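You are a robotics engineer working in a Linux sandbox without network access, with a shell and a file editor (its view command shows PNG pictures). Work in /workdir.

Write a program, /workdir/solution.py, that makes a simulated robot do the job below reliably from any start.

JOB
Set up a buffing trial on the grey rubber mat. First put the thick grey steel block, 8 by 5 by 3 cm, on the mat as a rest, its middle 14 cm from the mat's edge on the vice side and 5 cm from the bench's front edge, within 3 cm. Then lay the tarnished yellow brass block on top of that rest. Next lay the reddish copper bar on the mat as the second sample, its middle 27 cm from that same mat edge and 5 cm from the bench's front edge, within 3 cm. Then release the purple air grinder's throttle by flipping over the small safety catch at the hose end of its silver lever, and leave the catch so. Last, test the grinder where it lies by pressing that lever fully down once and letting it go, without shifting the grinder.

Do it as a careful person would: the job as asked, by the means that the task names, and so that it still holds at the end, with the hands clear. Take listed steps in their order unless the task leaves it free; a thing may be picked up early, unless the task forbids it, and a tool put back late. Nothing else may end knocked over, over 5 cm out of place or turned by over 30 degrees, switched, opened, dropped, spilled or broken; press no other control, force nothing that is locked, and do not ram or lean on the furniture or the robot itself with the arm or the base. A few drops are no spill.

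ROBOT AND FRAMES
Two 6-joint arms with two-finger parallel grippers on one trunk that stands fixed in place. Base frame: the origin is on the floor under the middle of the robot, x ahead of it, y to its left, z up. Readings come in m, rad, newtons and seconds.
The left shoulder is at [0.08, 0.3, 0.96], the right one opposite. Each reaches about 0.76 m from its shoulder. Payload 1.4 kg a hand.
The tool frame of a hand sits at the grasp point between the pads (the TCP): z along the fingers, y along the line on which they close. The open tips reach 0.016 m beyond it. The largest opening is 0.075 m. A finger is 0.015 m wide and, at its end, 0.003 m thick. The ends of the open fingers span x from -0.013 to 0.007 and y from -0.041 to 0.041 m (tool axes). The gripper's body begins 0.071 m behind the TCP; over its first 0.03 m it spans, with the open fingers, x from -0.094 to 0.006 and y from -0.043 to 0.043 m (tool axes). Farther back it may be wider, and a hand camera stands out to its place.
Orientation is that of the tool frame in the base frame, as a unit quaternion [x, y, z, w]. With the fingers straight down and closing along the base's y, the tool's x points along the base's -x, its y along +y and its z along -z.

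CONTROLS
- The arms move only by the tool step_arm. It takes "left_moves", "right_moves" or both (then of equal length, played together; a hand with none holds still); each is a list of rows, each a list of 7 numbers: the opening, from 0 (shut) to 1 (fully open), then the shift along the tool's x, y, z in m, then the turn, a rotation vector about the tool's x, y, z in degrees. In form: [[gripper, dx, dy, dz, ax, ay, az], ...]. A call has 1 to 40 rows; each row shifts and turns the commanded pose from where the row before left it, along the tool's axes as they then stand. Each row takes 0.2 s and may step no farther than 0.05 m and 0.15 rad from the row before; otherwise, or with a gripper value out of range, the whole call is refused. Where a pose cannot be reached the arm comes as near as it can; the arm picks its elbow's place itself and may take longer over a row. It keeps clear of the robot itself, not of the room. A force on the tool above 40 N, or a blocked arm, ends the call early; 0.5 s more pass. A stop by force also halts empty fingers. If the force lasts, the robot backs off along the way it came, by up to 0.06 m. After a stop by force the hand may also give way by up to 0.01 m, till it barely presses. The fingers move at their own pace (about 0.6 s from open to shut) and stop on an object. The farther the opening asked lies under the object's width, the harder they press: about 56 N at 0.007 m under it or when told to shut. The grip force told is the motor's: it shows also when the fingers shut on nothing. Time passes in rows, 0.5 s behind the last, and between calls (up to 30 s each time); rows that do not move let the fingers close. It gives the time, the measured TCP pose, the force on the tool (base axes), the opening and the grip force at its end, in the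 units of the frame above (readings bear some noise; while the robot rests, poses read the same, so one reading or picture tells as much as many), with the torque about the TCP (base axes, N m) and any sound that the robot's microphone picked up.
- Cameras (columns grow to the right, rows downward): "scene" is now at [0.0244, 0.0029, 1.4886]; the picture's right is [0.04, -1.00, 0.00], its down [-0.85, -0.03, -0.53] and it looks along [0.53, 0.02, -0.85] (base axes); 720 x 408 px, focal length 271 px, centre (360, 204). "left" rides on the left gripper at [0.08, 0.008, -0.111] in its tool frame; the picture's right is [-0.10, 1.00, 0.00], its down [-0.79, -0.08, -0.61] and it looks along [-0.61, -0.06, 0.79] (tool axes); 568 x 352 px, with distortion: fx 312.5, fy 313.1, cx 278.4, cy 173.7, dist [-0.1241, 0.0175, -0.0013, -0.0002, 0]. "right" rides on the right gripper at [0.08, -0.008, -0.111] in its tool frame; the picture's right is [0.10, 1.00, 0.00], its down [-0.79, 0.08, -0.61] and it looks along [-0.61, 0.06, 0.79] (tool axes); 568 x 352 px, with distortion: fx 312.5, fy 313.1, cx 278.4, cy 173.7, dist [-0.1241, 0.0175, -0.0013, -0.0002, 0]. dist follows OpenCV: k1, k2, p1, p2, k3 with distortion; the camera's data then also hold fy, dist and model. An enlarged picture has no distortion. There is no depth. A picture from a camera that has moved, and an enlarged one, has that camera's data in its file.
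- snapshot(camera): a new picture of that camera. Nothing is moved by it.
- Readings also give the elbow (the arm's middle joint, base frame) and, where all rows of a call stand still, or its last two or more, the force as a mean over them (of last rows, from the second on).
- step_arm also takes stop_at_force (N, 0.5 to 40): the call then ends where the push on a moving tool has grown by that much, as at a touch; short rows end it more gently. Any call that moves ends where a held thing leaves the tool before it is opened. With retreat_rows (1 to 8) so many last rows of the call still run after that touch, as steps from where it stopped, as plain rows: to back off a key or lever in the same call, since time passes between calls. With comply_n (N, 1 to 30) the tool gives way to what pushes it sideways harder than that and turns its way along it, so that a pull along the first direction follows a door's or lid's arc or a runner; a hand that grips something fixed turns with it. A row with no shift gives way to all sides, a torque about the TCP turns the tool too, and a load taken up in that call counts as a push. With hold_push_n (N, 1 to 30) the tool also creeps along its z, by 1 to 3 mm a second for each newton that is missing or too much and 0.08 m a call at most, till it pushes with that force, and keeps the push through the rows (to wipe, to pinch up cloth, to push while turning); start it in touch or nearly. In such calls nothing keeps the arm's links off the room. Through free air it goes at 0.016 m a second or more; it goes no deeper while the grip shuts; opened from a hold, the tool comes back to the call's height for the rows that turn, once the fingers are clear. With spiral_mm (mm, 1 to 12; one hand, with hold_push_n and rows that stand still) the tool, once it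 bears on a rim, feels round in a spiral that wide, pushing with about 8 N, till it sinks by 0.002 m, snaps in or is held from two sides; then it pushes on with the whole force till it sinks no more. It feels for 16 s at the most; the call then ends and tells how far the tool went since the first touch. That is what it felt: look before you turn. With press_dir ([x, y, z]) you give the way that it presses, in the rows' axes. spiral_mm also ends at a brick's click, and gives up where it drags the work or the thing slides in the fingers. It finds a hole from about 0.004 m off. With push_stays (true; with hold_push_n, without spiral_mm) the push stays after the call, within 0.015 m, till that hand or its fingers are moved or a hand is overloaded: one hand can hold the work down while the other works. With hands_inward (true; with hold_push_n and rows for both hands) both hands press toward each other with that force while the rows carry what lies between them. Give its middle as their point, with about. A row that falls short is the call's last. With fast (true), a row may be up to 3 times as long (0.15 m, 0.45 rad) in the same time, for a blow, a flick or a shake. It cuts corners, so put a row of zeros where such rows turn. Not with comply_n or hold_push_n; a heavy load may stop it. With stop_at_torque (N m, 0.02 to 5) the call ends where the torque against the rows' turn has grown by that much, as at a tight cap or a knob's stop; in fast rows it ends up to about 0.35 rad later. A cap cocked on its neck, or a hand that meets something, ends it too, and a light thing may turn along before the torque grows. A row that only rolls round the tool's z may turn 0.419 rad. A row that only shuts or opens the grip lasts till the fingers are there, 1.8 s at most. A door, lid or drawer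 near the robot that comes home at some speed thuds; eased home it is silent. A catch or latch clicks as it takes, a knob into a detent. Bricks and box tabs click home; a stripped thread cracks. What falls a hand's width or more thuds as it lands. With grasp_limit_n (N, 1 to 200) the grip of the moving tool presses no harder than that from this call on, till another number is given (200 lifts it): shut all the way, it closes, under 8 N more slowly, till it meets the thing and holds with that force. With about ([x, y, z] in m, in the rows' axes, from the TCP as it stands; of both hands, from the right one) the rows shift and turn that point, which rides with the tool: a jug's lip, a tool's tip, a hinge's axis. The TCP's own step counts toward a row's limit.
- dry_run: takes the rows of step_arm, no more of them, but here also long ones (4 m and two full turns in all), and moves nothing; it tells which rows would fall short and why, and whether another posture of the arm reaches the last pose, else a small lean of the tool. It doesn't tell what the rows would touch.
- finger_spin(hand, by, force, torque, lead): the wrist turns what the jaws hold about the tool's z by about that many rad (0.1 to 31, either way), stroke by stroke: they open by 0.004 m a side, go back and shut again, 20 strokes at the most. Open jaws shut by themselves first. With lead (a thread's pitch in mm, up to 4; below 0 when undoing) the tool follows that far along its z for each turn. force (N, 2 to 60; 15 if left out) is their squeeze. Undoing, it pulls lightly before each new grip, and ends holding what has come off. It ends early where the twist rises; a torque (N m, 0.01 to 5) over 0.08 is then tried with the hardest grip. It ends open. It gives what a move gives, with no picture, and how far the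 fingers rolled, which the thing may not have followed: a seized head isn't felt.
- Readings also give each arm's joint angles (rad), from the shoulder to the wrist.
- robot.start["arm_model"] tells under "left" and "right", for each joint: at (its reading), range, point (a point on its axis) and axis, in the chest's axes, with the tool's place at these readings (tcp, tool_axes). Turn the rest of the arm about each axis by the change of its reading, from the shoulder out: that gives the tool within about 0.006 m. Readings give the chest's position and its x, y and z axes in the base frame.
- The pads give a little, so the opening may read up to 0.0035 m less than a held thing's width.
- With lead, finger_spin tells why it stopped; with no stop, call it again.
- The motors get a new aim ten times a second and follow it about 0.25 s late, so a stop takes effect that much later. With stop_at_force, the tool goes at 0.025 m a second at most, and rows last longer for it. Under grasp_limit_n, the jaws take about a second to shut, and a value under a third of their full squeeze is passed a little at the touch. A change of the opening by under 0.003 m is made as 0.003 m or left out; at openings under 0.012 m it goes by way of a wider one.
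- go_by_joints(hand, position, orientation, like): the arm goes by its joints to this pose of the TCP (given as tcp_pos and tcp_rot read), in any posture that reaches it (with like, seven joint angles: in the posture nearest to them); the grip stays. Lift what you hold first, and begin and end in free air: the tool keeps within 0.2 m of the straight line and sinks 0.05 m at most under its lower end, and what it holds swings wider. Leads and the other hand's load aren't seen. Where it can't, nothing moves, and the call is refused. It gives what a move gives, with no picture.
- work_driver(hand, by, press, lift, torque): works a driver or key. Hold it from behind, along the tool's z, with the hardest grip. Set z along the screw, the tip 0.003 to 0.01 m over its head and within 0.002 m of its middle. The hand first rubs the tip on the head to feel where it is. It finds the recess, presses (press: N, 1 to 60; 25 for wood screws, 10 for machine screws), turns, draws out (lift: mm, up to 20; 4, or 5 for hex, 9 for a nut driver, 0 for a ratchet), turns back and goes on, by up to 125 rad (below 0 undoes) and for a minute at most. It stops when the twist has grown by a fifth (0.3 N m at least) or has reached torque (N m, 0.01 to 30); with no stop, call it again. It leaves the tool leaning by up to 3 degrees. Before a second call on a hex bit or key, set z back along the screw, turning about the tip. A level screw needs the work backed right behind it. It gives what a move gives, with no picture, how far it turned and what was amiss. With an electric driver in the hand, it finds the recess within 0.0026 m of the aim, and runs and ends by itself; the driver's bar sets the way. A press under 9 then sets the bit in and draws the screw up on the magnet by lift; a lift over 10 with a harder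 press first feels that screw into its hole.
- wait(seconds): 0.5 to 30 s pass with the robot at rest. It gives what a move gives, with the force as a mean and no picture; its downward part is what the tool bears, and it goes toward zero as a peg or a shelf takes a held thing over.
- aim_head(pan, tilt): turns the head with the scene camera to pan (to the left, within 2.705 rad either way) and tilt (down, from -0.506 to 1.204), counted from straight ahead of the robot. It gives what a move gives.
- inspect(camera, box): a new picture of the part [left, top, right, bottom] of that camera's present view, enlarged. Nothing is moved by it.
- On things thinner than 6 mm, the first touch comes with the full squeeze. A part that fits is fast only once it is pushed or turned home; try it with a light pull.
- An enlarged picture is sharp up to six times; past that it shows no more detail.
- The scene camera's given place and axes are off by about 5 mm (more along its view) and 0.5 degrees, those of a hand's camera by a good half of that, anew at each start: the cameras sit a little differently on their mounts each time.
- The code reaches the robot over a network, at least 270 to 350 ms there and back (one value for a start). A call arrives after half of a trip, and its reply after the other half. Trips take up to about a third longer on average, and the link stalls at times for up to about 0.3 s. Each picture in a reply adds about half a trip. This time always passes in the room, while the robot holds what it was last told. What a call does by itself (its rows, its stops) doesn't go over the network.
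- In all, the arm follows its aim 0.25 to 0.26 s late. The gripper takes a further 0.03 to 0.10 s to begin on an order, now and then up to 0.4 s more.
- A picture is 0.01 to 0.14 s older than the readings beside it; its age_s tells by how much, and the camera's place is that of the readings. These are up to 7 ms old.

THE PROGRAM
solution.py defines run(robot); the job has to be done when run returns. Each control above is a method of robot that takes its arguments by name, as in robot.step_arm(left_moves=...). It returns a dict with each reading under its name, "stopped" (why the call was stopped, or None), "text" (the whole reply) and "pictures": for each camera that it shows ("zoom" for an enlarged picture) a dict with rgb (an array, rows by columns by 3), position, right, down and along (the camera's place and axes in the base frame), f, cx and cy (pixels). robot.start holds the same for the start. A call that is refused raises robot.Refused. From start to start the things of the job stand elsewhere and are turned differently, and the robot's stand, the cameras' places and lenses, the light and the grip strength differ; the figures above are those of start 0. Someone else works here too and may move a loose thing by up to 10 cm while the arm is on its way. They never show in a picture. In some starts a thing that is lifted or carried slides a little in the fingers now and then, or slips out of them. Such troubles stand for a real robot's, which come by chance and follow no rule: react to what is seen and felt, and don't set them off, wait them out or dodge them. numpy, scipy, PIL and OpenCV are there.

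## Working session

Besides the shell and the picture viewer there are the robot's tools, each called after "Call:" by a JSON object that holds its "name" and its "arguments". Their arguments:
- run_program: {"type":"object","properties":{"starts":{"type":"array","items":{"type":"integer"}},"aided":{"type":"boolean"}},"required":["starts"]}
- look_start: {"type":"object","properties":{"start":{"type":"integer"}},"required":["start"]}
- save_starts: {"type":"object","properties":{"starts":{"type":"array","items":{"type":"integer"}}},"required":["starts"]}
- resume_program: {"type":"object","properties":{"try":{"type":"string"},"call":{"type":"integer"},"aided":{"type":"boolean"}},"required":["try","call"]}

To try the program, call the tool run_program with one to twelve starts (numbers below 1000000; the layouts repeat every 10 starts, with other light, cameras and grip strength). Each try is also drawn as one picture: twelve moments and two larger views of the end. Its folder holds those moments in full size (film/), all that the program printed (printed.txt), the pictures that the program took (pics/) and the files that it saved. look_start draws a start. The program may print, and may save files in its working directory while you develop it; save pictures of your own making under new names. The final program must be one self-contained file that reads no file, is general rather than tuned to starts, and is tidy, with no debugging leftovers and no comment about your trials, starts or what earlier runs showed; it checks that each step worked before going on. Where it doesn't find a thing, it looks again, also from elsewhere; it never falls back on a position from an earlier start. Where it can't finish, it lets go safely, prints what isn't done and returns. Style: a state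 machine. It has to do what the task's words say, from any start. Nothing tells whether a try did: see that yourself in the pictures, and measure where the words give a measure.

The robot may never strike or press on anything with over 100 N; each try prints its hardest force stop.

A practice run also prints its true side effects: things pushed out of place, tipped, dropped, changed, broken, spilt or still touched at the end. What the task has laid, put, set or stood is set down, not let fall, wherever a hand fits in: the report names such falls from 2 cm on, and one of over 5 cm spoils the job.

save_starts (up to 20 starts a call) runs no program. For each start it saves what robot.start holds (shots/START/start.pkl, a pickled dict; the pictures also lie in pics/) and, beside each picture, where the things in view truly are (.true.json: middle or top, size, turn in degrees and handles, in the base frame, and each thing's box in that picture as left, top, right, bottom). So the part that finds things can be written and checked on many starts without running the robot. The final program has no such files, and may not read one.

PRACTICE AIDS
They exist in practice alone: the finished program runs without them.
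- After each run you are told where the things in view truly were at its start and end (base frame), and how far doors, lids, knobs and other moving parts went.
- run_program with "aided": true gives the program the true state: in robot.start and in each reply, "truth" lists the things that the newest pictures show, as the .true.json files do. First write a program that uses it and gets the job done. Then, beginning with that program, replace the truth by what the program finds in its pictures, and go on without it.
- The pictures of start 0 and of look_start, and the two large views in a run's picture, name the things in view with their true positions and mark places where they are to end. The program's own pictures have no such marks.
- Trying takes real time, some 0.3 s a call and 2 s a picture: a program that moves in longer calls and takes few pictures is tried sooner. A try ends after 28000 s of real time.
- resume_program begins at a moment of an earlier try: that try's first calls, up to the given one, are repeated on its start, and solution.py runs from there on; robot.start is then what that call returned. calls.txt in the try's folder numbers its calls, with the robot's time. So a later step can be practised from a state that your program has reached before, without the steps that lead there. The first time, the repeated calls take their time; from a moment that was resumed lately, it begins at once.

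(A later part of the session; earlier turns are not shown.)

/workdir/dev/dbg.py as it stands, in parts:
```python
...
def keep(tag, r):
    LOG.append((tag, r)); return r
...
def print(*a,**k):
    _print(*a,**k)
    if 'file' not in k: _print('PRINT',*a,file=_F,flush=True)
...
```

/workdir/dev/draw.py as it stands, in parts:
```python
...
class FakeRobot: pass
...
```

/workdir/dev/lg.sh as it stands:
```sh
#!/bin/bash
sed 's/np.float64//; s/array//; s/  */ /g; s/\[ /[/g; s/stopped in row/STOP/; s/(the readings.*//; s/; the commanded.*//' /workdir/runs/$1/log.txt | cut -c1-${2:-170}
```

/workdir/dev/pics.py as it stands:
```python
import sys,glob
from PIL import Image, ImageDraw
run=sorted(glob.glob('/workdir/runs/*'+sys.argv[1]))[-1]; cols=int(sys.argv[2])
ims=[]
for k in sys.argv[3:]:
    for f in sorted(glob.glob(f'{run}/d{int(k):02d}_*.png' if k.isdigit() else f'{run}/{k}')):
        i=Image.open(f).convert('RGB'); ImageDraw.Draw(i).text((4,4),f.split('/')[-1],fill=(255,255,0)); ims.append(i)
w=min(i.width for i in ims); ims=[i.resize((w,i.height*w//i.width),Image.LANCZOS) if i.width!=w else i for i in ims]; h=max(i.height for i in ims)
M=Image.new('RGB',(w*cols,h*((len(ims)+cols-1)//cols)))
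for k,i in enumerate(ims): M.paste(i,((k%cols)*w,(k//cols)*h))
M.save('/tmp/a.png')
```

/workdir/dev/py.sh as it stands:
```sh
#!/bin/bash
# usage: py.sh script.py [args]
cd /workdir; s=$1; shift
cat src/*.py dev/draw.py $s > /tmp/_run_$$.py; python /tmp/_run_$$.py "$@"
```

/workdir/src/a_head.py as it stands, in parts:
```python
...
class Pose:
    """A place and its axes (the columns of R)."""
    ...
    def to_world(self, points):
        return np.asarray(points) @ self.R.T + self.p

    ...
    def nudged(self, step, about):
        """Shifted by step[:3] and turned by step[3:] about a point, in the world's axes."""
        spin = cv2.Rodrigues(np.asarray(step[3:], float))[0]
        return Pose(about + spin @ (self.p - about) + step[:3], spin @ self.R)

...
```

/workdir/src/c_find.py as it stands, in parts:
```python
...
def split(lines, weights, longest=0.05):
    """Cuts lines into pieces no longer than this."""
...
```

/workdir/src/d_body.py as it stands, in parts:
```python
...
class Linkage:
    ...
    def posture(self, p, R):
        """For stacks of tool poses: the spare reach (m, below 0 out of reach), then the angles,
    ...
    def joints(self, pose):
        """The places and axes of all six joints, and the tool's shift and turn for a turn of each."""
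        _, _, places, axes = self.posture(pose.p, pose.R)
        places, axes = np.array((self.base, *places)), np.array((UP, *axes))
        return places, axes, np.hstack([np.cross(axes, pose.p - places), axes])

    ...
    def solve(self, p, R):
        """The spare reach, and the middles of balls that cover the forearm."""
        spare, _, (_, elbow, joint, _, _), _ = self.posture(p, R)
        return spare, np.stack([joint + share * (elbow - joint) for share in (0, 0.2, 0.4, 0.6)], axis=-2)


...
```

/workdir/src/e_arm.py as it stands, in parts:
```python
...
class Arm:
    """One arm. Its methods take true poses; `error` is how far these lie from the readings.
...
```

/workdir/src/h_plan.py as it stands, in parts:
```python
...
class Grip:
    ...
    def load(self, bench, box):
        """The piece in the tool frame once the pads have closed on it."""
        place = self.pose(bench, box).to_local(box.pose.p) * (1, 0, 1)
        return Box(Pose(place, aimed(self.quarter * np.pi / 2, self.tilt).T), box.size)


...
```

```bash
cd /workdir; dev/lg.sh 041_start56 190 | grep -A22 "^LOAD d19" | cut -c1-230;  dev/lg.sh 041_start56 260 | grep "^SURVEY d21"; python dev/pics.py 039_start51 1 12; cp /tmp/a.png /tmp/b.png;  python dev/pics.py 041_start56 1 20; python -c "
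from PIL import Image
a,b=Image.open('/tmp/b.png'),Image.open('/tmp/a.png'); m=Image.new('RGB',(a.width+b.width,a.height)); m.paste(a,(0,0)); m.paste(b,(a.width,0)); m.resize((int(m.width*1.5),int(m.height*1.5)),Image.LANCZOS).save('/tmp/a.png')"
```

```text
LOAD d19 [-2.8 -0.9 -4.3] [0. 6.2 0. ] 0.99
MATCH d20 True firm 0.77 err [13.9 -26.4 -26.7][-3.7 2.6 -0.2] 1.6s
 t483.5 r close_in<lay n7 p[492.3 -215.9 939.8] lag[2.7 -4.6 -2.6][0.4 0.1 -0.7] w24.8 T[484. -182. 951.]
 t484.8 r close_in<settle n1 p[493.3 -215.8 936.8] lag[4.1 -4.1 -1.3][0.4 -0.1 -0.7] w24.8 T[485. -182. 947.]
 t488.1 r relax<lay n12 p[485.7 -219.7 898.9] lag[-2.5 -7.6 -13.6][-1. 2.4 -1.4] w24.8 T[476. -186. 909.]
 t489.8 r lower<lay n4 p[484. -219.9 886.8] lag[-4.2 -7.8 -9.7][-0.9 2.7 -1.4] w24.8 T[475. -186. 898.]
 t491.6 r lower<lay n4 p[485.6 -218.5 885.3] lag[-2.6 -6.4 4.8][0.4 1.8 -1.5] w24.8 T[477. -185. 897.]
 t492.9 r set_opening<let_go n1 p[492.1 -216.2 885.6] lag[3.9 -4.1 5.1][0.9 -0.7 -0.8] w45.6 T[477. -185. 896.]
 t495.1 r follow<park n7 p[478.2 -256.5 925.8] lag[1.5 -5.3 -4. ][0.4 0.6 -0.7] w45.6 T[477. -185. 896.]
 t500.3 r follow<travel n19 p[204.6 -516.3 1031.6] lag[-1.3 -1.5 -1.8][0.3 0.2 -0.5] w45.6 T[477. -185. 896.]
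 confirm brass 0.99 [0. 0. -0.]
 confirm steel 0.9 [0.1 -0. 0. ]
 confirm brass 0.99 [-0. -0. 0.]
 confirm copper 0.25 [-0.6 -1. 0. ]
 confirm copper 0.98 [-0.6 0.2 0. ]
SURVEY d21 11s edge [445.9 59.6 880. ] -0.9 vice [-2. 318.8 -0. ] grinder (([158.4, -88.6, 29. ]), '77 roll -0 lean -16') steel[54.8 -138.9 23. ]82 brass[51. -140. 48.]-84 copper[31.4 -249.7
PLAN copper a0 right q 0 t29 s0 l0 to [50. -270. 16.] 67 1s
 t509.2 r set_opening<look_out n1 p[204.2 -516.4 1031.6] lag[-1.7 -1.6 -1.8][0.4 0.5 -0.6] w74.7 T[477. -185. 896.]
 t514.3 r follow<travel n19 p[445.4 -259.5 1010.4] lag[0.7 -4.4 -0.7][0.6 0.2 -1. ] w74.7 T[477. -185. 896.]
MATCH d22 True firm 0.96 err [-2.1 -9.6 -9.3][0.6 4. 0.7] 2.6s
REFIND copper (([-0.2, 0.1, 0. ]), (0.5), np.float64(0.99))
PLAN copper a0 right q 0 t29 s0 l0 to [50. -270. 16.] 67 0s
 t521.9 r set_opening<reach n1 p[429.3 -241.4 1027.4] lag[0.6 -3.1 -1.1][0.6 0.7 -0.8] w45.6 T[477. -185. 896.]
SURVEY d21 11s edge [445.9 59.6 880. ] -0.9 vice [-2. 318.8 -0. ] grinder (([158.4, -88.6, 29. ]), '77 roll -0 lean -16') steel[54.8 -138.9 23. ]82 brass[51. -140. 48.]-84 copper[31.4 -249.7 16. ]66
```

View /tmp/a.png

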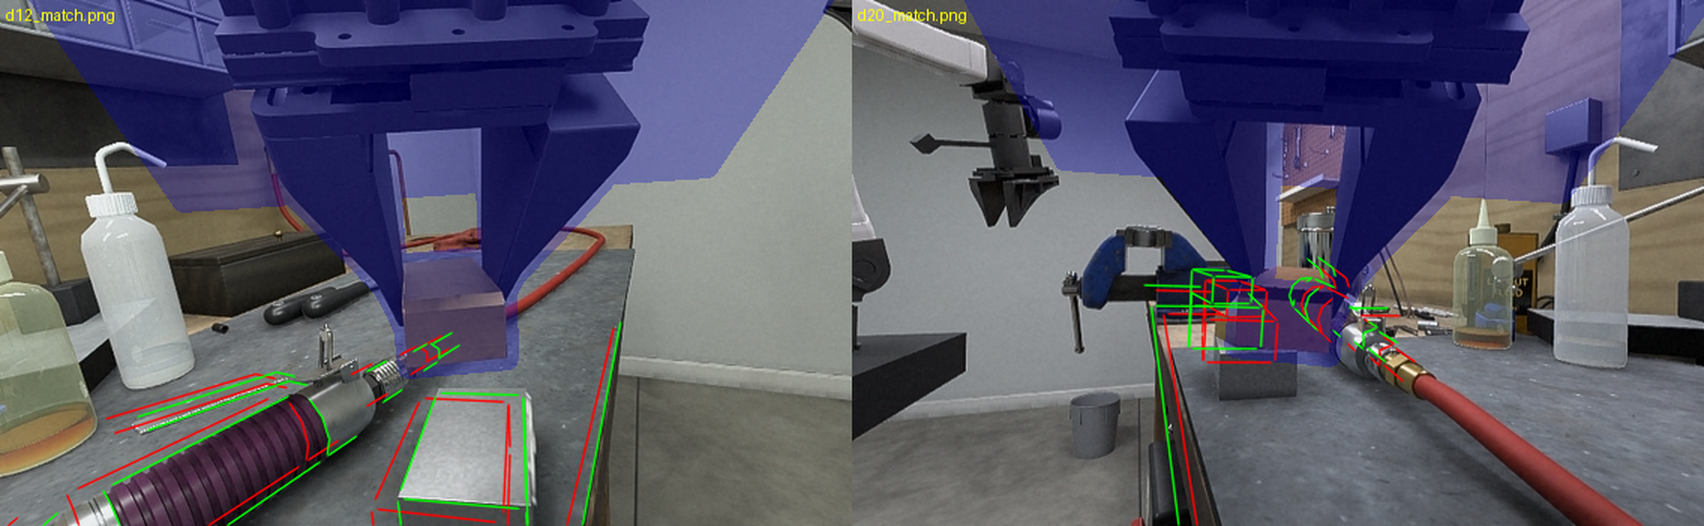

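```bash
cd /workdir; dev/lg.sh 041_start56 190 | grep -B19 "^LOAD d19" | cut -c1-160; sed -n '/^def fit_edges/,$p' src/b_view.py; sed -n '1,/^def fit_edges/p' src/b_view.py | sed -n '/^def firmness/,$p'
```

```text
PLAN copper a0 right q 0 t49 s0 l0 to [50. -270. 16.] 67 1s
 t435.2 r set_opening<look_out n1 p[190. -489.6 1061.4] lag[-1.1 -1.5 -0.2][0.5 0.3 -0.6] w75.0 T[534. 108. 888.]
 t442.5 r follow<travel n24 p[463.8 60.6 998.1] lag[5.7 -3.6 2.6][0.4 0.5 -0.6] w75.0 T[534. 108. 888.]
MATCH d17 True firm 0.96 err [3.6 -21.2 -15.2][-3.5 2.7 0.6] 2.6s
REFIND copper (([0.5, 0.6, 0. ]), (0.2), np.float64(0.95))
PLAN copper a0 right q 0 t49 s0 l0 to [50. -270. 16.] 67 1s
 t448.9 r set_opening<reach n1 p[466.9 39.5 982.8] lag[5.2 -3.5 2.5][0.3 0.6 -0.5] w45.9 T[534. 108. 888.]
 t450.9 r follow<travel n4 p[486.8 84.2 935.6] lag[5.1 -3.4 1. ][0.4 0.5 -0.5] w45.9 T[534. 108. 888.]
MATCH d18 True firm 0.96 err [7. -21.4 -17.7][-3.9 2.5 0.9] 1.6s
REFIND copper (([0.6, 0.4, 0. ]), (0.1), np.float64(0.93))
 t456.6 r close_in<approach n6 p[504.4 92.9 915.4] lag[5.3 -4.6 1.4][0.3 0.2 -0.7] w45.9 T[534. 108. 888.]
 t458.5 r close_in<approach n5 p[519.3 98. 899.7] lag[4.5 -4.7 0.6][0.3 0.2 -0.6] w45.9 T[534. 108. 888.]
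 t460.3 r close_in<approach n2 p[526.8 100.4 896.6] lag[5.3 -4. 1.9][0.6 0.2 -0.7] w45.9 T[534. 108. 888.]
 t462.0 r close_in<settle n1 p[527.6 100.4 896. ] lag[6.7 -3.4 2.3][0.6 -0.1 -0.4] w45.9 T[534. 108. 888.]
 t463.8 r close_in<settle n1 p[525.4 100.3 895.9] lag[5.8 -2.9 2.8][0.8 -0.1 -0.5] w45.9 T[534. 108. 888.]
 t465.5 r set_opening<grip n1 p[524.9 98.1 896.1] lag[5.3 -5.1 3. ][0.5 0.3 -0.9] w24.8 T[533. 109. 888.]
 t469.0 r lift<lift n13 p[530.5 95.2 923.5] lag[5. -4.1 -0.3][0.7 0.7 -0.6] w24.8 T[538. 108. 915.]
 t470.7 r close_in<settle n2 p[528.2 99.5 927.4] lag[6.3 -3.4 2.2][1. 0.3 -1. ] w24.8 T[537. 110. 918.]
 t477.3 r follow<travel n26 p[478.9 -250.3 958.6] lag[2.1 -5.1 -0.1][0.1 0. -0.9] w24.8 T[477. -218. 961.]
LOAD d19 [-2.8 -0.9 -4.3] [0. 6.2 0. ] 0.99
def fit_edges(view, lines, weights, camera_at, spread, start, reaches):
    """Finds the parameters for which the camera pose camera_at(parameters) lays the 3D lines on
    the picture's edges; spread is how far each may be expected to lie from zero."""
    state = np.array(start, float)
    for reach in reaches:
        pose = camera_at(state)
        points, pixels, normals, trust = [], [], [], []
        for line, weight in zip(lines, weights):
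            traced = trace_edge(view, view.project(line, pose), reach)
            if traced:
                shares, found, normal, firm = traced
                depth = pose.to_local(line)[:, 2]
                shares = shares / depth[1] / (shares / depth[1] + (1 - shares) / depth[0])
                points += list(line[0] + shares[:, None] * (line[1] - line[0]))
                pixels += list(found)
                normals += [normal] * 2
                trust += [weight * firm] * 2
        if not points:
            break
        points, pixels, normals, trust = map(np.array, (points, pixels, normals, trust))
        soft = max(0.8, reach / 3)

        def misses(scaled):
            off = ((view.project(points, camera_at(scaled * spread)) - pixels) * normals).sum(axis=1)
            off = np.sign(off) * soft * np.sqrt(np.log1p((off / soft) ** 2))
            return np.r_[off * trust / 0.6, scaled]

        state = least_squares(misses, state / spread, method="lm", max_nfev=120).x * spread
    return state


def edge_support(view, lines, weights, pose=None):
    """How firmly the picture shows these lines (0 to 1), and which share of them is in view."""
    firm = seen = whole = 0.0
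    for ends, weight in zip(view.project(lines, pose), weights):
        length = np.linalg.norm(ends[1] - ends[0])
        points = np.linspace(ends[0], ends[1], 12)
        normal = (ends[1] - ends[0])[::-1] * (-1, 1) / max(length, 1e-6)
        slopes = view.slope_across(points + np.array([-1, 0, 1])[:, None, None] * normal, normal)
        shown = view.shows(points).reshape(3, 4).all(axis=1)
        best = firmness(slopes.reshape(3, 3, 4, 3).mean(axis=2)).max(axis=0)
        firm += weight * length * (best * shown).mean()
        seen += weight * length * shown.mean()
        whole += weight * length
    return firm / max(seen, 1e-6), seen / max(whole, 1e-6)

def firmness(slope):
    """0 for no edge, near 1 for a clear one."""
    strength = (slope ** 2).sum(axis=-1)
    return strength / (strength + 0.03 ** 2)


def trace_edge(view, ends, reach):
    """Seeks the straight edge near a line of pixels: two points on it, as shares of the line and
    pixels, its normal and its firmness; None if too little of the line is in view."""
    length = np.linalg.norm(ends[1] - ends[0])
    if not 5 < length < 5000:
        return None
    shares = np.linspace(0, 1, int(np.clip(length / 2, 8, 60)))
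    normal = (ends[1] - ends[0])[::-1] * (-1, 1) / length
    points = ends[0] + shares[:, None] * (ends[1] - ends[0])
    seen = view.shows(points)
    if seen.sum() < 6:
        return None
    shares, points = shares[seen], points[seen]
    offsets = np.arange(-2 * reach, 2 * reach + 1) / 2
    slopes = view.slope_across(points[:, None] + offsets[:, None] * normal, normal)
    first, last = np.meshgrid(*[np.arange(len(offsets))] * 2, indexing="ij")
    blend = (shares - shares[0]) / (shares[-1] - shares[0])
    index = np.rint(first[..., None] * (1 - blend) + last[..., None] * blend).astype(int)
    along = slopes[np.arange(len(points)), index]
    parts = np.stack([part.mean(axis=2) for part in np.array_split(along, 3, axis=2)], axis=2)
    size = np.sqrt(np.linalg.norm(parts, axis=-1)).mean(axis=-1)
    size *= 1 - 0.15 * (offsets[first] ** 2 + offsets[last] ** 2) / reach ** 2
    size[np.abs(offsets[first] - offsets[last]) > 1 + 0.15 * length * (shares[-1] - shares[0])] = 0
    i, j = np.unravel_index(size.argmax(), size.shape)
    found = np.array([points[0] + offsets[i] * normal, points[-1] + offsets[j] * normal])
    cover = min(1.0, length * (shares[-1] - shares[0]) / 40)
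    return shares[[0, -1]], found, normal, firmness(parts[i, j]).mean() * np.sqrt(cover)


def fit_edges(view, lines, weights, camera_at, spread, start, reaches):
```

```bash
cd /workdir; cat > dev/t_err.py <<'E'
import re
def records():
    out=[]
    for d in sorted(glob.glob('/workdir/runs/0[3-9]*_start*')):
        n=int(d.split('/')[-1][:3]); k=int(d.split('start')[-1])
        if n not in (30,31,39,41) and n<42: continue
        if not os.path.exists(d+'/log.pkl'): continue
        ms=[m for t,m in pickle.load(open(d+'/log.pkl','rb')) if t=='match']
        ls=[l for l in open(d+'/log.txt') if l.startswith('MATCH')]
        rb=FakeRobot(); rb.start=pickle.load(open(f'/workdir/shots/{k%20}/start.pkl','rb')); arms={s:Arm(rb,s) for s in ('left','right')}
        for m,l in zip(ms,ls):
            e=np.array(' '.join(re.findall(r'\[([^\]]*)\]',l)).split(),float); firm=float(l.split()[4])
            if l.split()[2]!='True': continue
            r=Pose(*m['reading']); L=arms[m['side']].linkage
            out.append(dict(run=d.split('/')[-1],id=l.split()[1],side=m['side'],r=r,e=np.r_[e[:3]/1000,np.radians(e[3:])],firm=firm,load=bool(m['without']),L=L,matched=m['matched'],prev=m['error'],width=m['width']))
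    return out
if len(sys.argv)>1:
  R=records(); print(len(R))
  for x in R:
    if x['run'] in sys.argv[1:]:
        J=x['L'].joints(x['r'])[2].T
        q=np.degrees(x['L'].posture(x['r'].p,x['r'].R)[1])
        print(x['run'],x['id'],x['side'][0],'L' if x['load'] else ' ','%.2f'%x['firm'],(x['e'][:3]*1000).round(0),np.degrees(x['e'][3:]).round(1),'dq',np.degrees(np.linalg.solve(J,x['e'])).round(1),'q',q.round(0))
E
dev/py.sh dev/t_err.py 041_start56 039_start51 039_start59 | sed 's/  */ /g; s/\. / /g'
```

```text
356
039_start51 d04 l 0.94 [ 3 -6 -15.] [ 0.7 3 -1.1] dq [-0.8 3.7 -1.8 1.3 0.1 0.3] q [ 9 91 52 75 -25.]
039_start51 d05 l 0.96 [ 5 -6 -16.] [ 1.3 3.6 -1.3] dq [-0.7 4.8 -3.6 2.8 -0 0.8] q [ 7 110 24 73 -22.]
039_start51 d07 l L 0.89 [ 7 2 -13.] [ 2 3.4 -1.3] dq [ 1 6.5 -9.8 7.9 1.7 1.7] q [ 41 54 46 67 -33.]
039_start51 d09 l 0.97 [ 5 -2 -12.] [ 1.9 5.3 -1.7] dq [ 0.2 8.7 -13.7 10.1 0.9 1.7] q [ 36 51 61 106 29.]
039_start51 d10 l 0.97 [ 5 -3 -14.] [ 2 5.1 -1.6] dq [ 0.1 6 -8.8 7.5 0.9 1.6] q [ 36 72 37 118 50.]
039_start51 d12 l L 0.84 [ 9 5 -13.] [ 2.6 4.3 -1.7] dq [ 1.7 6.6 -10.3 9.1 2.8 2 ] q [ 35 60 41 79 -17.]
039_start51 d14 l 0.98 [ 4 -6 -14.] [ 0.3 4.4 -2.4] dq [-0.2 5.7 -6.7 5.1 1.5 1.7] q [27 58 66 98 21.]
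039_start51 d15 l 0.94 [ 5 -10 -14.] [ 0.4 4.3 -2.4] dq [-0.9 5.5 -6.7 5.4 0.9 1.2] q [29 74 43 94 7.]
039_start51 d17 l L 0.97 [ 2 1 -8.] [ 2.1 4.5 -1.8] dq [ 0.5 6.1 -9.4 7.2 1.1 2.3] q [ 39 53 68 117 58.]
039_start51 d19 r 0.96 [-9 0 11.] [ 3.7 -2.7 -1.4] dq [ 0.7 -7.5 11.8 -8.5 0.5 2.2] q [ 39 53 52 82 -10.]
039_start51 d20 r 0.97 [-12 -0 11.] [ 3.6 -3.4 -1.2] dq [ 1 -5.7 9.7 -8.6 1.4 1.8] q [37 80 15 80 -6.]
039_start51 d22 r L 0.93 [ -3 -12 8.] [ 2.8 -4 -1 ] dq [-2.8 -3.5 5 -4.9 -3.6 -0.5] q [ 19 96 41 133 55.]
039_start51 d24 l 0.94 [ 7 4 -14.] [ 4.2 3.4 -1.6] dq [ 0.9 6.2 -9.2 7.6 0.9 2.6] q [ 35 55 50 106 19.]
039_start51 d25 l 0.93 [ 7 -3 -20.] [ 5 2.4 -1.7] dq [ 0.3 6.8 -10.6 7.4 1 3 ] q [ 55 44 18 125 10.]
039_start51 d26 l 0.97 [ 11 -4 -22.] [ 5.2 2.7 -1.8] dq [ 0.6 7.1 -10.7 7.4 1.2 3.2] q [ 51 53 14 123 11.]
039_start51 d27 l 0.97 [ 12 -4 -22.] [ 5.4 2.8 -1.4] dq [ 0.5 7.4 -11.2 8 0.8 3 ] q [ 50 55 13 123 11.]
039_start51 d29 l 0.94 [ 8 3 -15.] [ 4.4 3.4 -1.3] dq [ 0.7 7.1 -10.5 8.3 0.5 2.3] q [ 34 53 52 104 23.]
039_start51 d30 l 0.92 [ 15 -15 -24.] [ 4.3 2.9 -1.5] dq [-0.1 4.8 -7 6.2 1.2 2.4] q [ 37 97 -38 106 89.]
039_start59 d04 l 0.96 [-3 0 0.] [-1.1 -2.2 2.5] dq [-0.5 -1.8 2.7 -1.3 -0.9 -3.6] q [ 26 69 77 127 77.]
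039_start59 d05 l 0.95 [-2 -0 -0.] [-1.2 -3 2 ] dq [-0.5 -1.6 2.9 -1.6 -0.8 -3.8] q [ 36 72 73 139 98.]
039_start59 d07 l L 0.97 [-14 8 -8.] [-0.9 -2.4 2.2] dq [ -0.4 -11.2 22.5 -15.4 -1.7 -2.5] q [ 46 51 52 51 -42.]
039_start59 d09 l 0.94 [-8 2 -1.] [-0.9 -0.3 3 ] dq [-0.1 -3.7 6.6 -3.7 -1 -3 ] q [37 54 55 84 -9.]
039_start59 d10 l 0.96 [-7 -0 -0.] [-1.6 0.2 3.1] dq [-0.3 -1.9 3.3 -2.1 -1.4 -3.5] q [31 87 15 80 -2.]
039_start59 d12 l L 0.90 [-7 3 -4.] [-0.6 0.2 2.6] dq [-0.4 -3.5 7.1 -5 -1.5 -3 ] q [ 36 63 39 64 -28.]
039_start59 d14 l 0.98 [-6 0 -2.] [-1 -2.1 3.2] dq [-0.2 -3.8 6.6 -4 -1.1 -3.5] q [ 27 62 63 107 28.]
039_start59 d15 l 0.92 [-8 -1 -2.] [-0.9 -2 3.5] dq [-0.1 -4.6 8.5 -5.9 -0.9 -3.6] q [37 63 54 91 1.]
039_start59 d17 l L 0.93 [-6 2 -0.] [-1 -1.4 3 ] dq [-0.2 -3.7 6.5 -3.5 -0.9 -3.3] q [ 40 54 65 107 34.]
039_start59 d19 r 0.95 [-0 -3 -7.] [-0.4 1 -1.4] dq [-0.2 0.6 0 0.9 0.3 1.4] q [ 38 60 45 67 -27.]
039_start59 d20 r 0.96 [-1 -0 -9.] [-0.5 0.6 -1 ] dq [ 0.2 1.1 -0.3 0.5 0.8 1 ] q [ 38 78 15 64 -20.]
039_start59 d22 r L 0.92 [-5 7 -3.] [ 0.7 1.3 -1.4] dq [ 1 -1 2.2 -2.4 0.7 3.5] q [ 14 102 34 137 53.]
039_start59 d24 r 0.93 [-2 -1 -5.] [-0.1 0.7 -1.4] dq [0.1 0.4 0.1 0.7 0.4 1.6] q [ 32 58 59 64 -36.]
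039_start59 d25 r 0.96 [-1 3 -6.] [ 0.4 0.4 -1.2] dq [ 0.5 0.9 -0.3 0.4 1.2 1.6] q [ 27 91 2 58 -28.]
039_start59 d26 r 0.95 [-0 0 -6.] [ 0.5 0.5 -0.5] dq [0 0.5 0.1 0.1 0.1 1 ] q [ 28 94 -1 58 -28.]
039_start59 d28 l 0.93 [-7 2 -1.] [-0.8 0 2.9] dq [-0.4 -3.2 5.9 -3.1 -1.4 -3.1] q [38 49 57 91 2.]
039_start59 d29 l 0.78 [-8 -1 2.] [-1 -0.3 2.7] dq [-1.5 -1.6 3 -1.9 -4 -1.5] q [ 36 95 -31 96 84.]
041_start56 d04 l 0.98 [-5 2 -7.] [ 2.2 2.7 -0.3] dq [-0.4 2.3 -2.4 3.3 -1.2 0.2] q [ 39 50 79 113 60.]
041_start56 d05 l 0.98 [-6 -2 -9.] [ 2.2 3 -0.7] dq [-0.9 2.5 -2.6 3.5 -1.3 0 ] q [ 37 60 72 113 101.]
041_start56 d07 l 0.94 [ -0 -1 -13.] [2.9 3.5 0.2] dq [-1 3.5 -3 3.6 -2.1 0 ] q [11 88 46 95 11.]
041_start56 d08 l 0.96 [ 3 -2 -18.] [2.8 3.5 0.7] dq [-1 4.2 -3 2.9 -2.3 0.2] q [ 5 121 2 99 10.]
041_start56 d10 l L 0.78 [ 5 1 -16.] [3.7 3 0.4] dq [-0.1 5.5 -8.1 7.6 -1.6 0.9] q [ 37 59 44 52 -41.]
041_start56 d12 l 0.97 [ -1 2 -17.] [ 1.8 2.5 -1 ] dq [-0.2 1.7 0.7 0.1 -0.6 1.4] q [ 18 78 54 105 32.]
041_start56 d13 l 0.96 [ -0 -8 -17.] [ 1.4 2.3 -0.6] dq [-1.4 2.4 -0.5 0.5 -1.4 -0 ] q [25 78 44 92 6.]
041_start56 d15 l L 0.92 [ -1 4 -11.] [ 3.3 2.7 -0.3] dq [-0.2 3.4 -3.8 4 -1.5 0.9] q [ 34 61 59 109 39.]
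041_start56 d17 r 0.96 [ 4 -21 -15.] [-3.5 2.7 0.6] dq [-2 0.8 0.5 2.7 -1 -2.5] q [ 40 51 53 80 -15.]
041_start56 d18 r 0.96 [ 7 -21 -18.] [-3.9 2.5 0.9] dq [-2.2 0.6 0.9 1.9 -1.8 -2.9] q [ 40 70 23 64 -26.]
041_start56 d20 r L 0.77 [ 14 -26 -27.] [-3.7 2.6 -0.2] dq [-2.5 6.6 -5 5 2.4 -5.8] q [ 14 99 41 139 57.]
041_start56 d22 r 0.96 [ -2 -10 -9.] [0.6 4 0.7] dq [-2 3.4 -2.8 4.8 -1.5 -2.7] q [ 12 81 69 122 58.]
041_start56 d23 r 0.97 [ -2 -10 -10.] [0.2 3.9 0.7] dq [-1.8 3.2 -2.9 4.5 -1.5 -2.3] q [ 18 88 54 114 55.]
041_start56 d25 r L 0.97 [-3 -6 -9.] [0.2 3.9 0.6] dq [-1.1 3.1 -3.2 4.6 -1.1 -1.5] q [ 23 78 59 114 57.]
041_start56 d27 l 0.93 [ 4 7 -15.] [4.5 2.3 0.2] dq [ 0.2 4.3 -5.4 5.6 -1.5 1.4] q [33 58 49 99 13.]
041_start56 d28 l 0.97 [ 6 1 -20.] [4.7 1.9 0.3] dq [ 0.1 4.8 -6.6 5.5 -1.1 1.9] q [ 49 55 13 118 6.]
041_start56 d29 l 0.96 [ 5 2 -21.] [4.5 2.1 0.8] dq [-0 4.5 -5.8 5.3 -1.6 1.4] q [ 46 63 8 117 6.]
041_start56 d30 l 0.98 [ 6 1 -20.] [4.7 2.1 0.6] dq [-0 4.6 -6.2 5.6 -1.4 1.7] q [ 46 61 8 116 6.]
041_start56 d31 l 0.96 [ 6 3 -20.] [4.5 2.1 0.9] dq [ 0.1 4.5 -6.1 5.6 -1.5 1.4] q [ 47 63 8 117 6.]
041_start56 d32 l 0.97 [ 7 3 -20.] [4.6 1.9 1 ] dq [ 0.1 4.4 -5.8 5.2 -1.7 1.6] q [ 47 62 8 117 6.]
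041_start56 d34 l 0.95 [ 4 6 -15.] [4.6 2.3 0.4] dq [ 0.2 4.6 -6 5.9 -1.8 1.2] q [33 55 51 98 14.]
041_start56 d35 l 0.86 [ 10 -8 -25.] [3.6 2.1 0.9] dq [-0.7 3.6 -3.8 3.6 -1.8 2 ] q [ 38 95 -36 95 88.]
```

```bash
cd /workdir; cat > /tmp/x.py <<'E'
argv=sys.argv; sys.argv=argv[:1]
exec(open('dev/t_err.py').read())
R=[x for x in records() if x['firm']>=0.85]
for x in R:
    places,axes,M=x['L'].joints(x['r']); x['J']=M.T
    el,jt,wr=places[2],places[3],x['r'].p
    lever=lambda j,pt: np.cross(axes[j],pt-places[j])[2]
    hand=x['r'].to_world((-0.03,0,-0.1))
    feats=[(1,lever(1,el)),(1,lever(1,jt)),(1,lever(1,hand)),(2,lever(2,jt)),(2,lever(2,hand)),(3,lever(3,hand)),(4,lever(4,hand)),(5,lever(5,hand))]
    x['G']=np.array([M[j]*f for j,f in feats]).T
    x['G']=np.column_stack([x['G'],M[:4].sum(0)*0+np.r_[0,0,1,0,0,0]*x['load']])
    c=np.array([0.02,0,1.49]); d=x['r'].p-c
    x['F']=np.block([[np.eye(3),-np.array([[0,-d[2],d[1]],[d[2],0,-d[0]],[-d[1],d[0],0]])],[np.zeros((3,3)),np.eye(3)]])
runs=sorted({x['run'] for x in R})
def H(x):
    h=np.zeros((6,24)); o=0 if x['side']=='left' else 6; h[:,o:o+6]=x['J']; h[:,12:18]=x['F']
    m=18 if x['side']=='left' else 21; h[3:,m:m+3]=x['r'].R; d=x['r'].R@np.array([-0.08,0,0.111]); h[:3,m:m+3]=-np.array([[0,-d[2],d[1]],[d[2],0,-d[0]],[-d[1],d[0],0]])@x['r'].R*0
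    return h
def fit(sq,noise,useG=True):
    P=np.diag(np.r_[np.radians(sq),np.radians(sq),[.006]*3,[.009]*3,[.005]*6]**2); N=np.diag(noise**2)
    A=np.zeros((9,9)); b=np.zeros(9); ll=0; keep=[]
    for run in runs:
        X=[x for x in R if x['run']==run]; h=np.vstack([H(x) for x in X]); G=np.vstack([x['G'] for x in X])*useG; e=np.concatenate([x['e'] for x in X])
        S=h@P@h.T+np.kron(np.eye(len(X)),N); Si=np.linalg.inv(S); A+=G.T@Si@G; b+=G.T@Si@e; keep.append((Si,G,e,np.linalg.slogdet(S)[1]))
    g=np.linalg.solve(A+np.eye(9)*10,b)
    return g,sum((e-G@g)@Si@(e-G@g)+ld for Si,G,e,ld in keep),P,N
from scipy.optimize import minimize
for useG in (False,True):
  f=lambda v: fit(np.exp(v[:6]),np.r_[[np.exp(v[6])/1000]*3,[np.radians(np.exp(v[7]))]*3],useG)[1]
  o=minimize(f,np.log([1,1,1,2,2,2,2,.4]),method='Powell',options=dict(maxiter=3,xtol=.05)); v=np.exp(o.x)
  g,ll,P,N=fit(v[:6],np.r_[[v[6]/1000]*3,[np.radians(v[7])]*3],useG); print('sig',v.round(2),'g',g.round(3),round(ll))
  res={}
  for run in runs:
    s=np.zeros(24); C=P.copy(); last={}
    for x in [x for x in R if x['run']==run]:
        h=H(x); r=x['e']-x['G']@g-h@s
        kind='first' if x['side'] not in last else 'carry' if x['load'] else 'near' if x['matched'] else 'new'
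        res.setdefault(kind,[]).append(np.r_[r,x['e']-x['prev']]); last[x['side']]=1
        K=C@h.T@np.linalg.inv(h@C@h.T+N); s=s+K@r; C=C-K@h@C
  for k,r in res.items():
    r=np.array(r); sc=np.tile(np.r_[[1000]*3,[57.3]*3],2); print(k,len(r),'rms',(np.sqrt((r**2).mean(0))*sc).round(1),'max',(np.abs(r).max(0)*sc).round(1))
E
export OMP_NUM_THREADS=1 OPENBLAS_NUM_THREADS=1; dev/py.sh /tmp/x.py | sed 's/  */ /g; s/\. / /g'
```

```text
sig [1.5 0.36 0.84 2.72 1.06 1.36 1.91 0.43] g [0 0 0 0 0 0 0 0 0.] -19306
first 28 rms [10.1 7 8 2.2 2.3 1.1 5.4 7.5 8.1 2.2 2.3 1 ] max [29.4 17.2 14.9 4.2 4.2 3.3 10.3 21.2 15.2 4.1 4.2 3.3]
near 170 rms [2.4 2.3 1.6 0.4 0.4 0.5 1.9 3.1 2.4 0.4 0.3 0.3] max [ 7.8 5.8 4.8 1.4 1.6 2.3 7.8 17.3 10.9 1.4 1 1 ]
carry 53 rms [3.3 3.1 3.1 0.8 0.7 0.3 4.2 6.5 3.9 0.7 0.4 0.3] max [10.7 7 7.8 2.6 2.8 1 12.2 15.8 9.9 2.1 1 0.9]
new 85 rms [1.8 2.8 1.7 0.6 0.6 0.4 4.6 5.3 3.7 1 0.8 0.6] max [ 5.2 7.4 5.6 2.5 2 1.2 16 20 17.4 4.3 2.3 1.6]
sig [1.53 0.32 0.66 2.73 1.05 1.39 1.83 0.42] g [-0.034 -0 0.014 0.032 -0.062 -0.029 -0.097 0.028 0 ] -19400
first 28 rms [9.7 7 7.6 2.2 2.1 1.1 5.4 7.5 8.1 2.2 2.3 1 ] max [28.4 19 16.2 4.7 3.7 3.3 10.3 21.2 15.2 4.1 4.2 3.3]
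near 170 rms [2.4 2.2 1.4 0.4 0.5 0.5 1.9 3.1 2.4 0.4 0.3 0.3] max [ 7.3 6.2 4.2 1.3 1.6 2.5 7.8 17.3 10.9 1.4 1 1 ]
carry 53 rms [3.3 2.9 2.7 0.8 0.7 0.3 4.2 6.5 3.9 0.7 0.4 0.3] max [10.4 6.7 7.6 2.8 3 1.1 12.2 15.8 9.9 2.1 1 0.9]
new 85 rms [1.9 2.6 1.8 0.6 0.6 0.4 4.6 5.3 3.7 1 0.8 0.6] max [ 5.7 7.1 5.7 2.3 2 1.2 16 20 17.4 4.3 2.3 1.6]
```

```bash
cd /workdir; cat > /tmp/x.py <<'E'
argv=sys.argv; sys.argv=argv[:1]
exec(open('dev/t_err.py').read())
R=[x for x in records() if x['firm']>=0.8]
for x in R:
    t=x['r'].nudged(x['e'],x['r'].p); x['H']=np.hstack([x['L'].joints(t)[2].T,np.eye(6)]); x['t']=t
runs=sorted({(x['run'],x['side']) for x in R})
def go(sq,f0,q,grow,show=False,white=0):
    res={}
    for run in runs:
        s=np.zeros(12); C=np.diag(np.r_[np.radians(sq),[f0[0]]*3,[f0[1]]*3]**2); last=None
        for x in [x for x in R if (x['run'],x['side'])==run]:
            h=x['H']; r=x['e']-h@s
            kind='first' if last is None else 'carry' if x['load'] else 'near' if x['matched'] else 'new'
            res.setdefault(kind,[]).append(r)
            C=C+np.diag(np.r_[[0]*6,[q[0]]*3,[q[1]]*3]**2); last=x
            K=C@h.T@np.linalg.inv(h@C@h.T); s=s+K@r; C=C-K@h@C
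    print(sq,f0,q,*[f"{k} {np.sqrt((np.array(r)[:,:3]**2).mean())*1000:.2f} {np.sqrt((np.array(r)[:,3:]**2).mean())*57.3:.2f}" for k,r in res.items()],sep=' | ')
go([0]*6,(.006,.009),(.002,.007),0)
for sq in ([1.5,.5,.8,2.7,1.1,1.4],[1,1,1,2,2,2],[1.2,.5,.5,2.5,1.5,1.5]):
  for q in ((.001,.004),(.002,.007),(.003,.007),(.002,.004),(.004,.012)):
    go(sq,(.006,.009),q,0)
go([1.5,.5,.8,2.7,1.1,1.4],(.004,.006),(.002,.007),0)
go([1.5,.5,.8,2.7,1.1,1.4],(.008,.006),(.002,.007),0)
E
export OMP_NUM_THREADS=1 OPENBLAS_NUM_THREADS=1; dev/py.sh /tmp/x.py | sed 's/  */ /g; s/\. / /g'; grep -n "\.error\|\.joints(" src/*.py dev/*.py | grep -v "^dev/t_"|cut -c1-140
```

```text
[0, 0, 0, 0, 0, 0] | (0.006, 0.009) | (0.002, 0.007) | first 7.08 1.94 | near 2.50 0.33 | carry 5.09 0.51 | new 4.14 0.83
[1.5, 0.5, 0.8, 2.7, 1.1, 1.4] | (0.006, 0.009) | (0.001, 0.004) | first 7.08 1.94 | near 1.77 0.28 | carry 3.62 0.59 | new 2.53 0.63
[1.5, 0.5, 0.8, 2.7, 1.1, 1.4] | (0.006, 0.009) | (0.002, 0.007) | first 7.08 1.94 | near 1.73 0.28 | carry 3.68 0.58 | new 2.62 0.63
[1.5, 0.5, 0.8, 2.7, 1.1, 1.4] | (0.006, 0.009) | (0.003, 0.007) | first 7.08 1.94 | near 1.73 0.28 | carry 3.74 0.57 | new 2.80 0.64
[1.5, 0.5, 0.8, 2.7, 1.1, 1.4] | (0.006, 0.009) | (0.002, 0.004) | first 7.08 1.94 | near 1.75 0.28 | carry 3.70 0.59 | new 2.74 0.64
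[1.5, 0.5, 0.8, 2.7, 1.1, 1.4] | (0.006, 0.009) | (0.004, 0.012) | first 7.08 1.94 | near 1.73 0.27 | carry 3.80 0.53 | new 2.82 0.64
[1, 1, 1, 2, 2, 2] | (0.006, 0.009) | (0.001, 0.004) | first 7.08 1.94 | near 1.80 0.28 | carry 3.65 0.61 | new 2.56 0.64
[1, 1, 1, 2, 2, 2] | (0.006, 0.009) | (0.002, 0.007) | first 7.08 1.94 | near 1.76 0.28 | carry 3.72 0.61 | new 2.64 0.63
[1, 1, 1, 2, 2, 2] | (0.006, 0.009) | (0.003, 0.007) | first 7.08 1.94 | near 1.77 0.28 | carry 3.80 0.60 | new 2.83 0.64
[1, 1, 1, 2, 2, 2] | (0.006, 0.009) | (0.002, 0.004) | first 7.08 1.94 | near 1.78 0.28 | carry 3.75 0.61 | new 2.75 0.64
[1, 1, 1, 2, 2, 2] | (0.006, 0.009) | (0.004, 0.012) | first 7.08 1.94 | near 1.78 0.28 | carry 3.86 0.57 | new 2.87 0.64
[1.2, 0.5, 0.5, 2.5, 1.5, 1.5] | (0.006, 0.009) | (0.001, 0.004) | first 7.08 1.94 | near 1.76 0.28 | carry 3.60 0.60 | new 2.52 0.63
[1.2, 0.5, 0.5, 2.5, 1.5, 1.5] | (0.006, 0.009) | (0.002, 0.007) | first 7.08 1.94 | near 1.73 0.28 | carry 3.66 0.58 | new 2.61 0.63
[1.2, 0.5, 0.5, 2.5, 1.5, 1.5] | (0.006, 0.009) | (0.003, 0.007) | first 7.08 1.94 | near 1.72 0.28 | carry 3.72 0.58 | new 2.79 0.64
[1.2, 0.5, 0.5, 2.5, 1.5, 1.5] | (0.006, 0.009) | (0.002, 0.004) | first 7.08 1.94 | near 1.74 0.28 | carry 3.68 0.60 | new 2.73 0.64
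[1.2, 0.5, 0.5, 2.5, 1.5, 1.5] | (0.006, 0.009) | (0.004, 0.012) | first 7.08 1.94 | near 1.72 0.27 | carry 3.77 0.54 | new 2.80 0.64
[1.5, 0.5, 0.8, 2.7, 1.1, 1.4] | (0.004, 0.006) | (0.002, 0.007) | first 7.08 1.94 | near 1.74 0.28 | carry 3.73 0.61 | new 2.69 0.63
[1.5, 0.5, 0.8, 2.7, 1.1, 1.4] | (0.008, 0.006) | (0.002, 0.007) | first 7.08 1.94 | near 1.72 0.28 | carry 3.63 0.60 | new 2.62 0.64
src/d_body.py:100:        return np.clip(before + np.linalg.lstsq(self.joints(b)[2].T, move, rcond=1e-3)[0] / 0.003, -1, 1)
src/d_body.py:104:        places, axes, motions = self.joints(pose)
src/e_arm.py:17:        self.error, self.mount = np.zeros(6), np.zeros(3)
src/e_arm.py:38:        return pose.nudged(self.error, pose.p)
src/e_arm.py:45:        return p - self.error[:3], turn(-self.error[3:]) @ R
src/e_arm.py:176:        return Pose(place, aimed(heading, np.radians(20))).nudged(self.error, place)
src/g_sight.py:102:    arm.error = np.r_[arm.error[:3] + step[:3], turn_vector(turn(step[3:]) @ turn(arm.error[3:]))]
src/j_job.py:271:            arm.error = np.zeros(6)
dev/dbg.py:50:    keep('match',dict(rgb=view.rgb,f=view.f,centre=view.centre,pose=(view.pose.p,view.pose.R),hidden=view.hidden>0.5,reading=(
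dev/dbg.py:54:    say(f"MATCH {n} {r} firm {edge_support(view,L,w)[0]:.2f} err {arm.error[:3]*1000}{np.degrees(arm.error[3:])} {_time.time()
dev/draw.py:44:        a=FakeArm(); a.reading=Pose(*m['reading']); a.error=m['error']; a.matched=m['matched']; a.side=m['side']; a.mount=m['
dev/lib.py:33:    pivot=catch_frame(g,0).p+arm.pose.p-start.p-arm.error[:3]; base=Pose(arm.reading.p,arm.aim.R)
```

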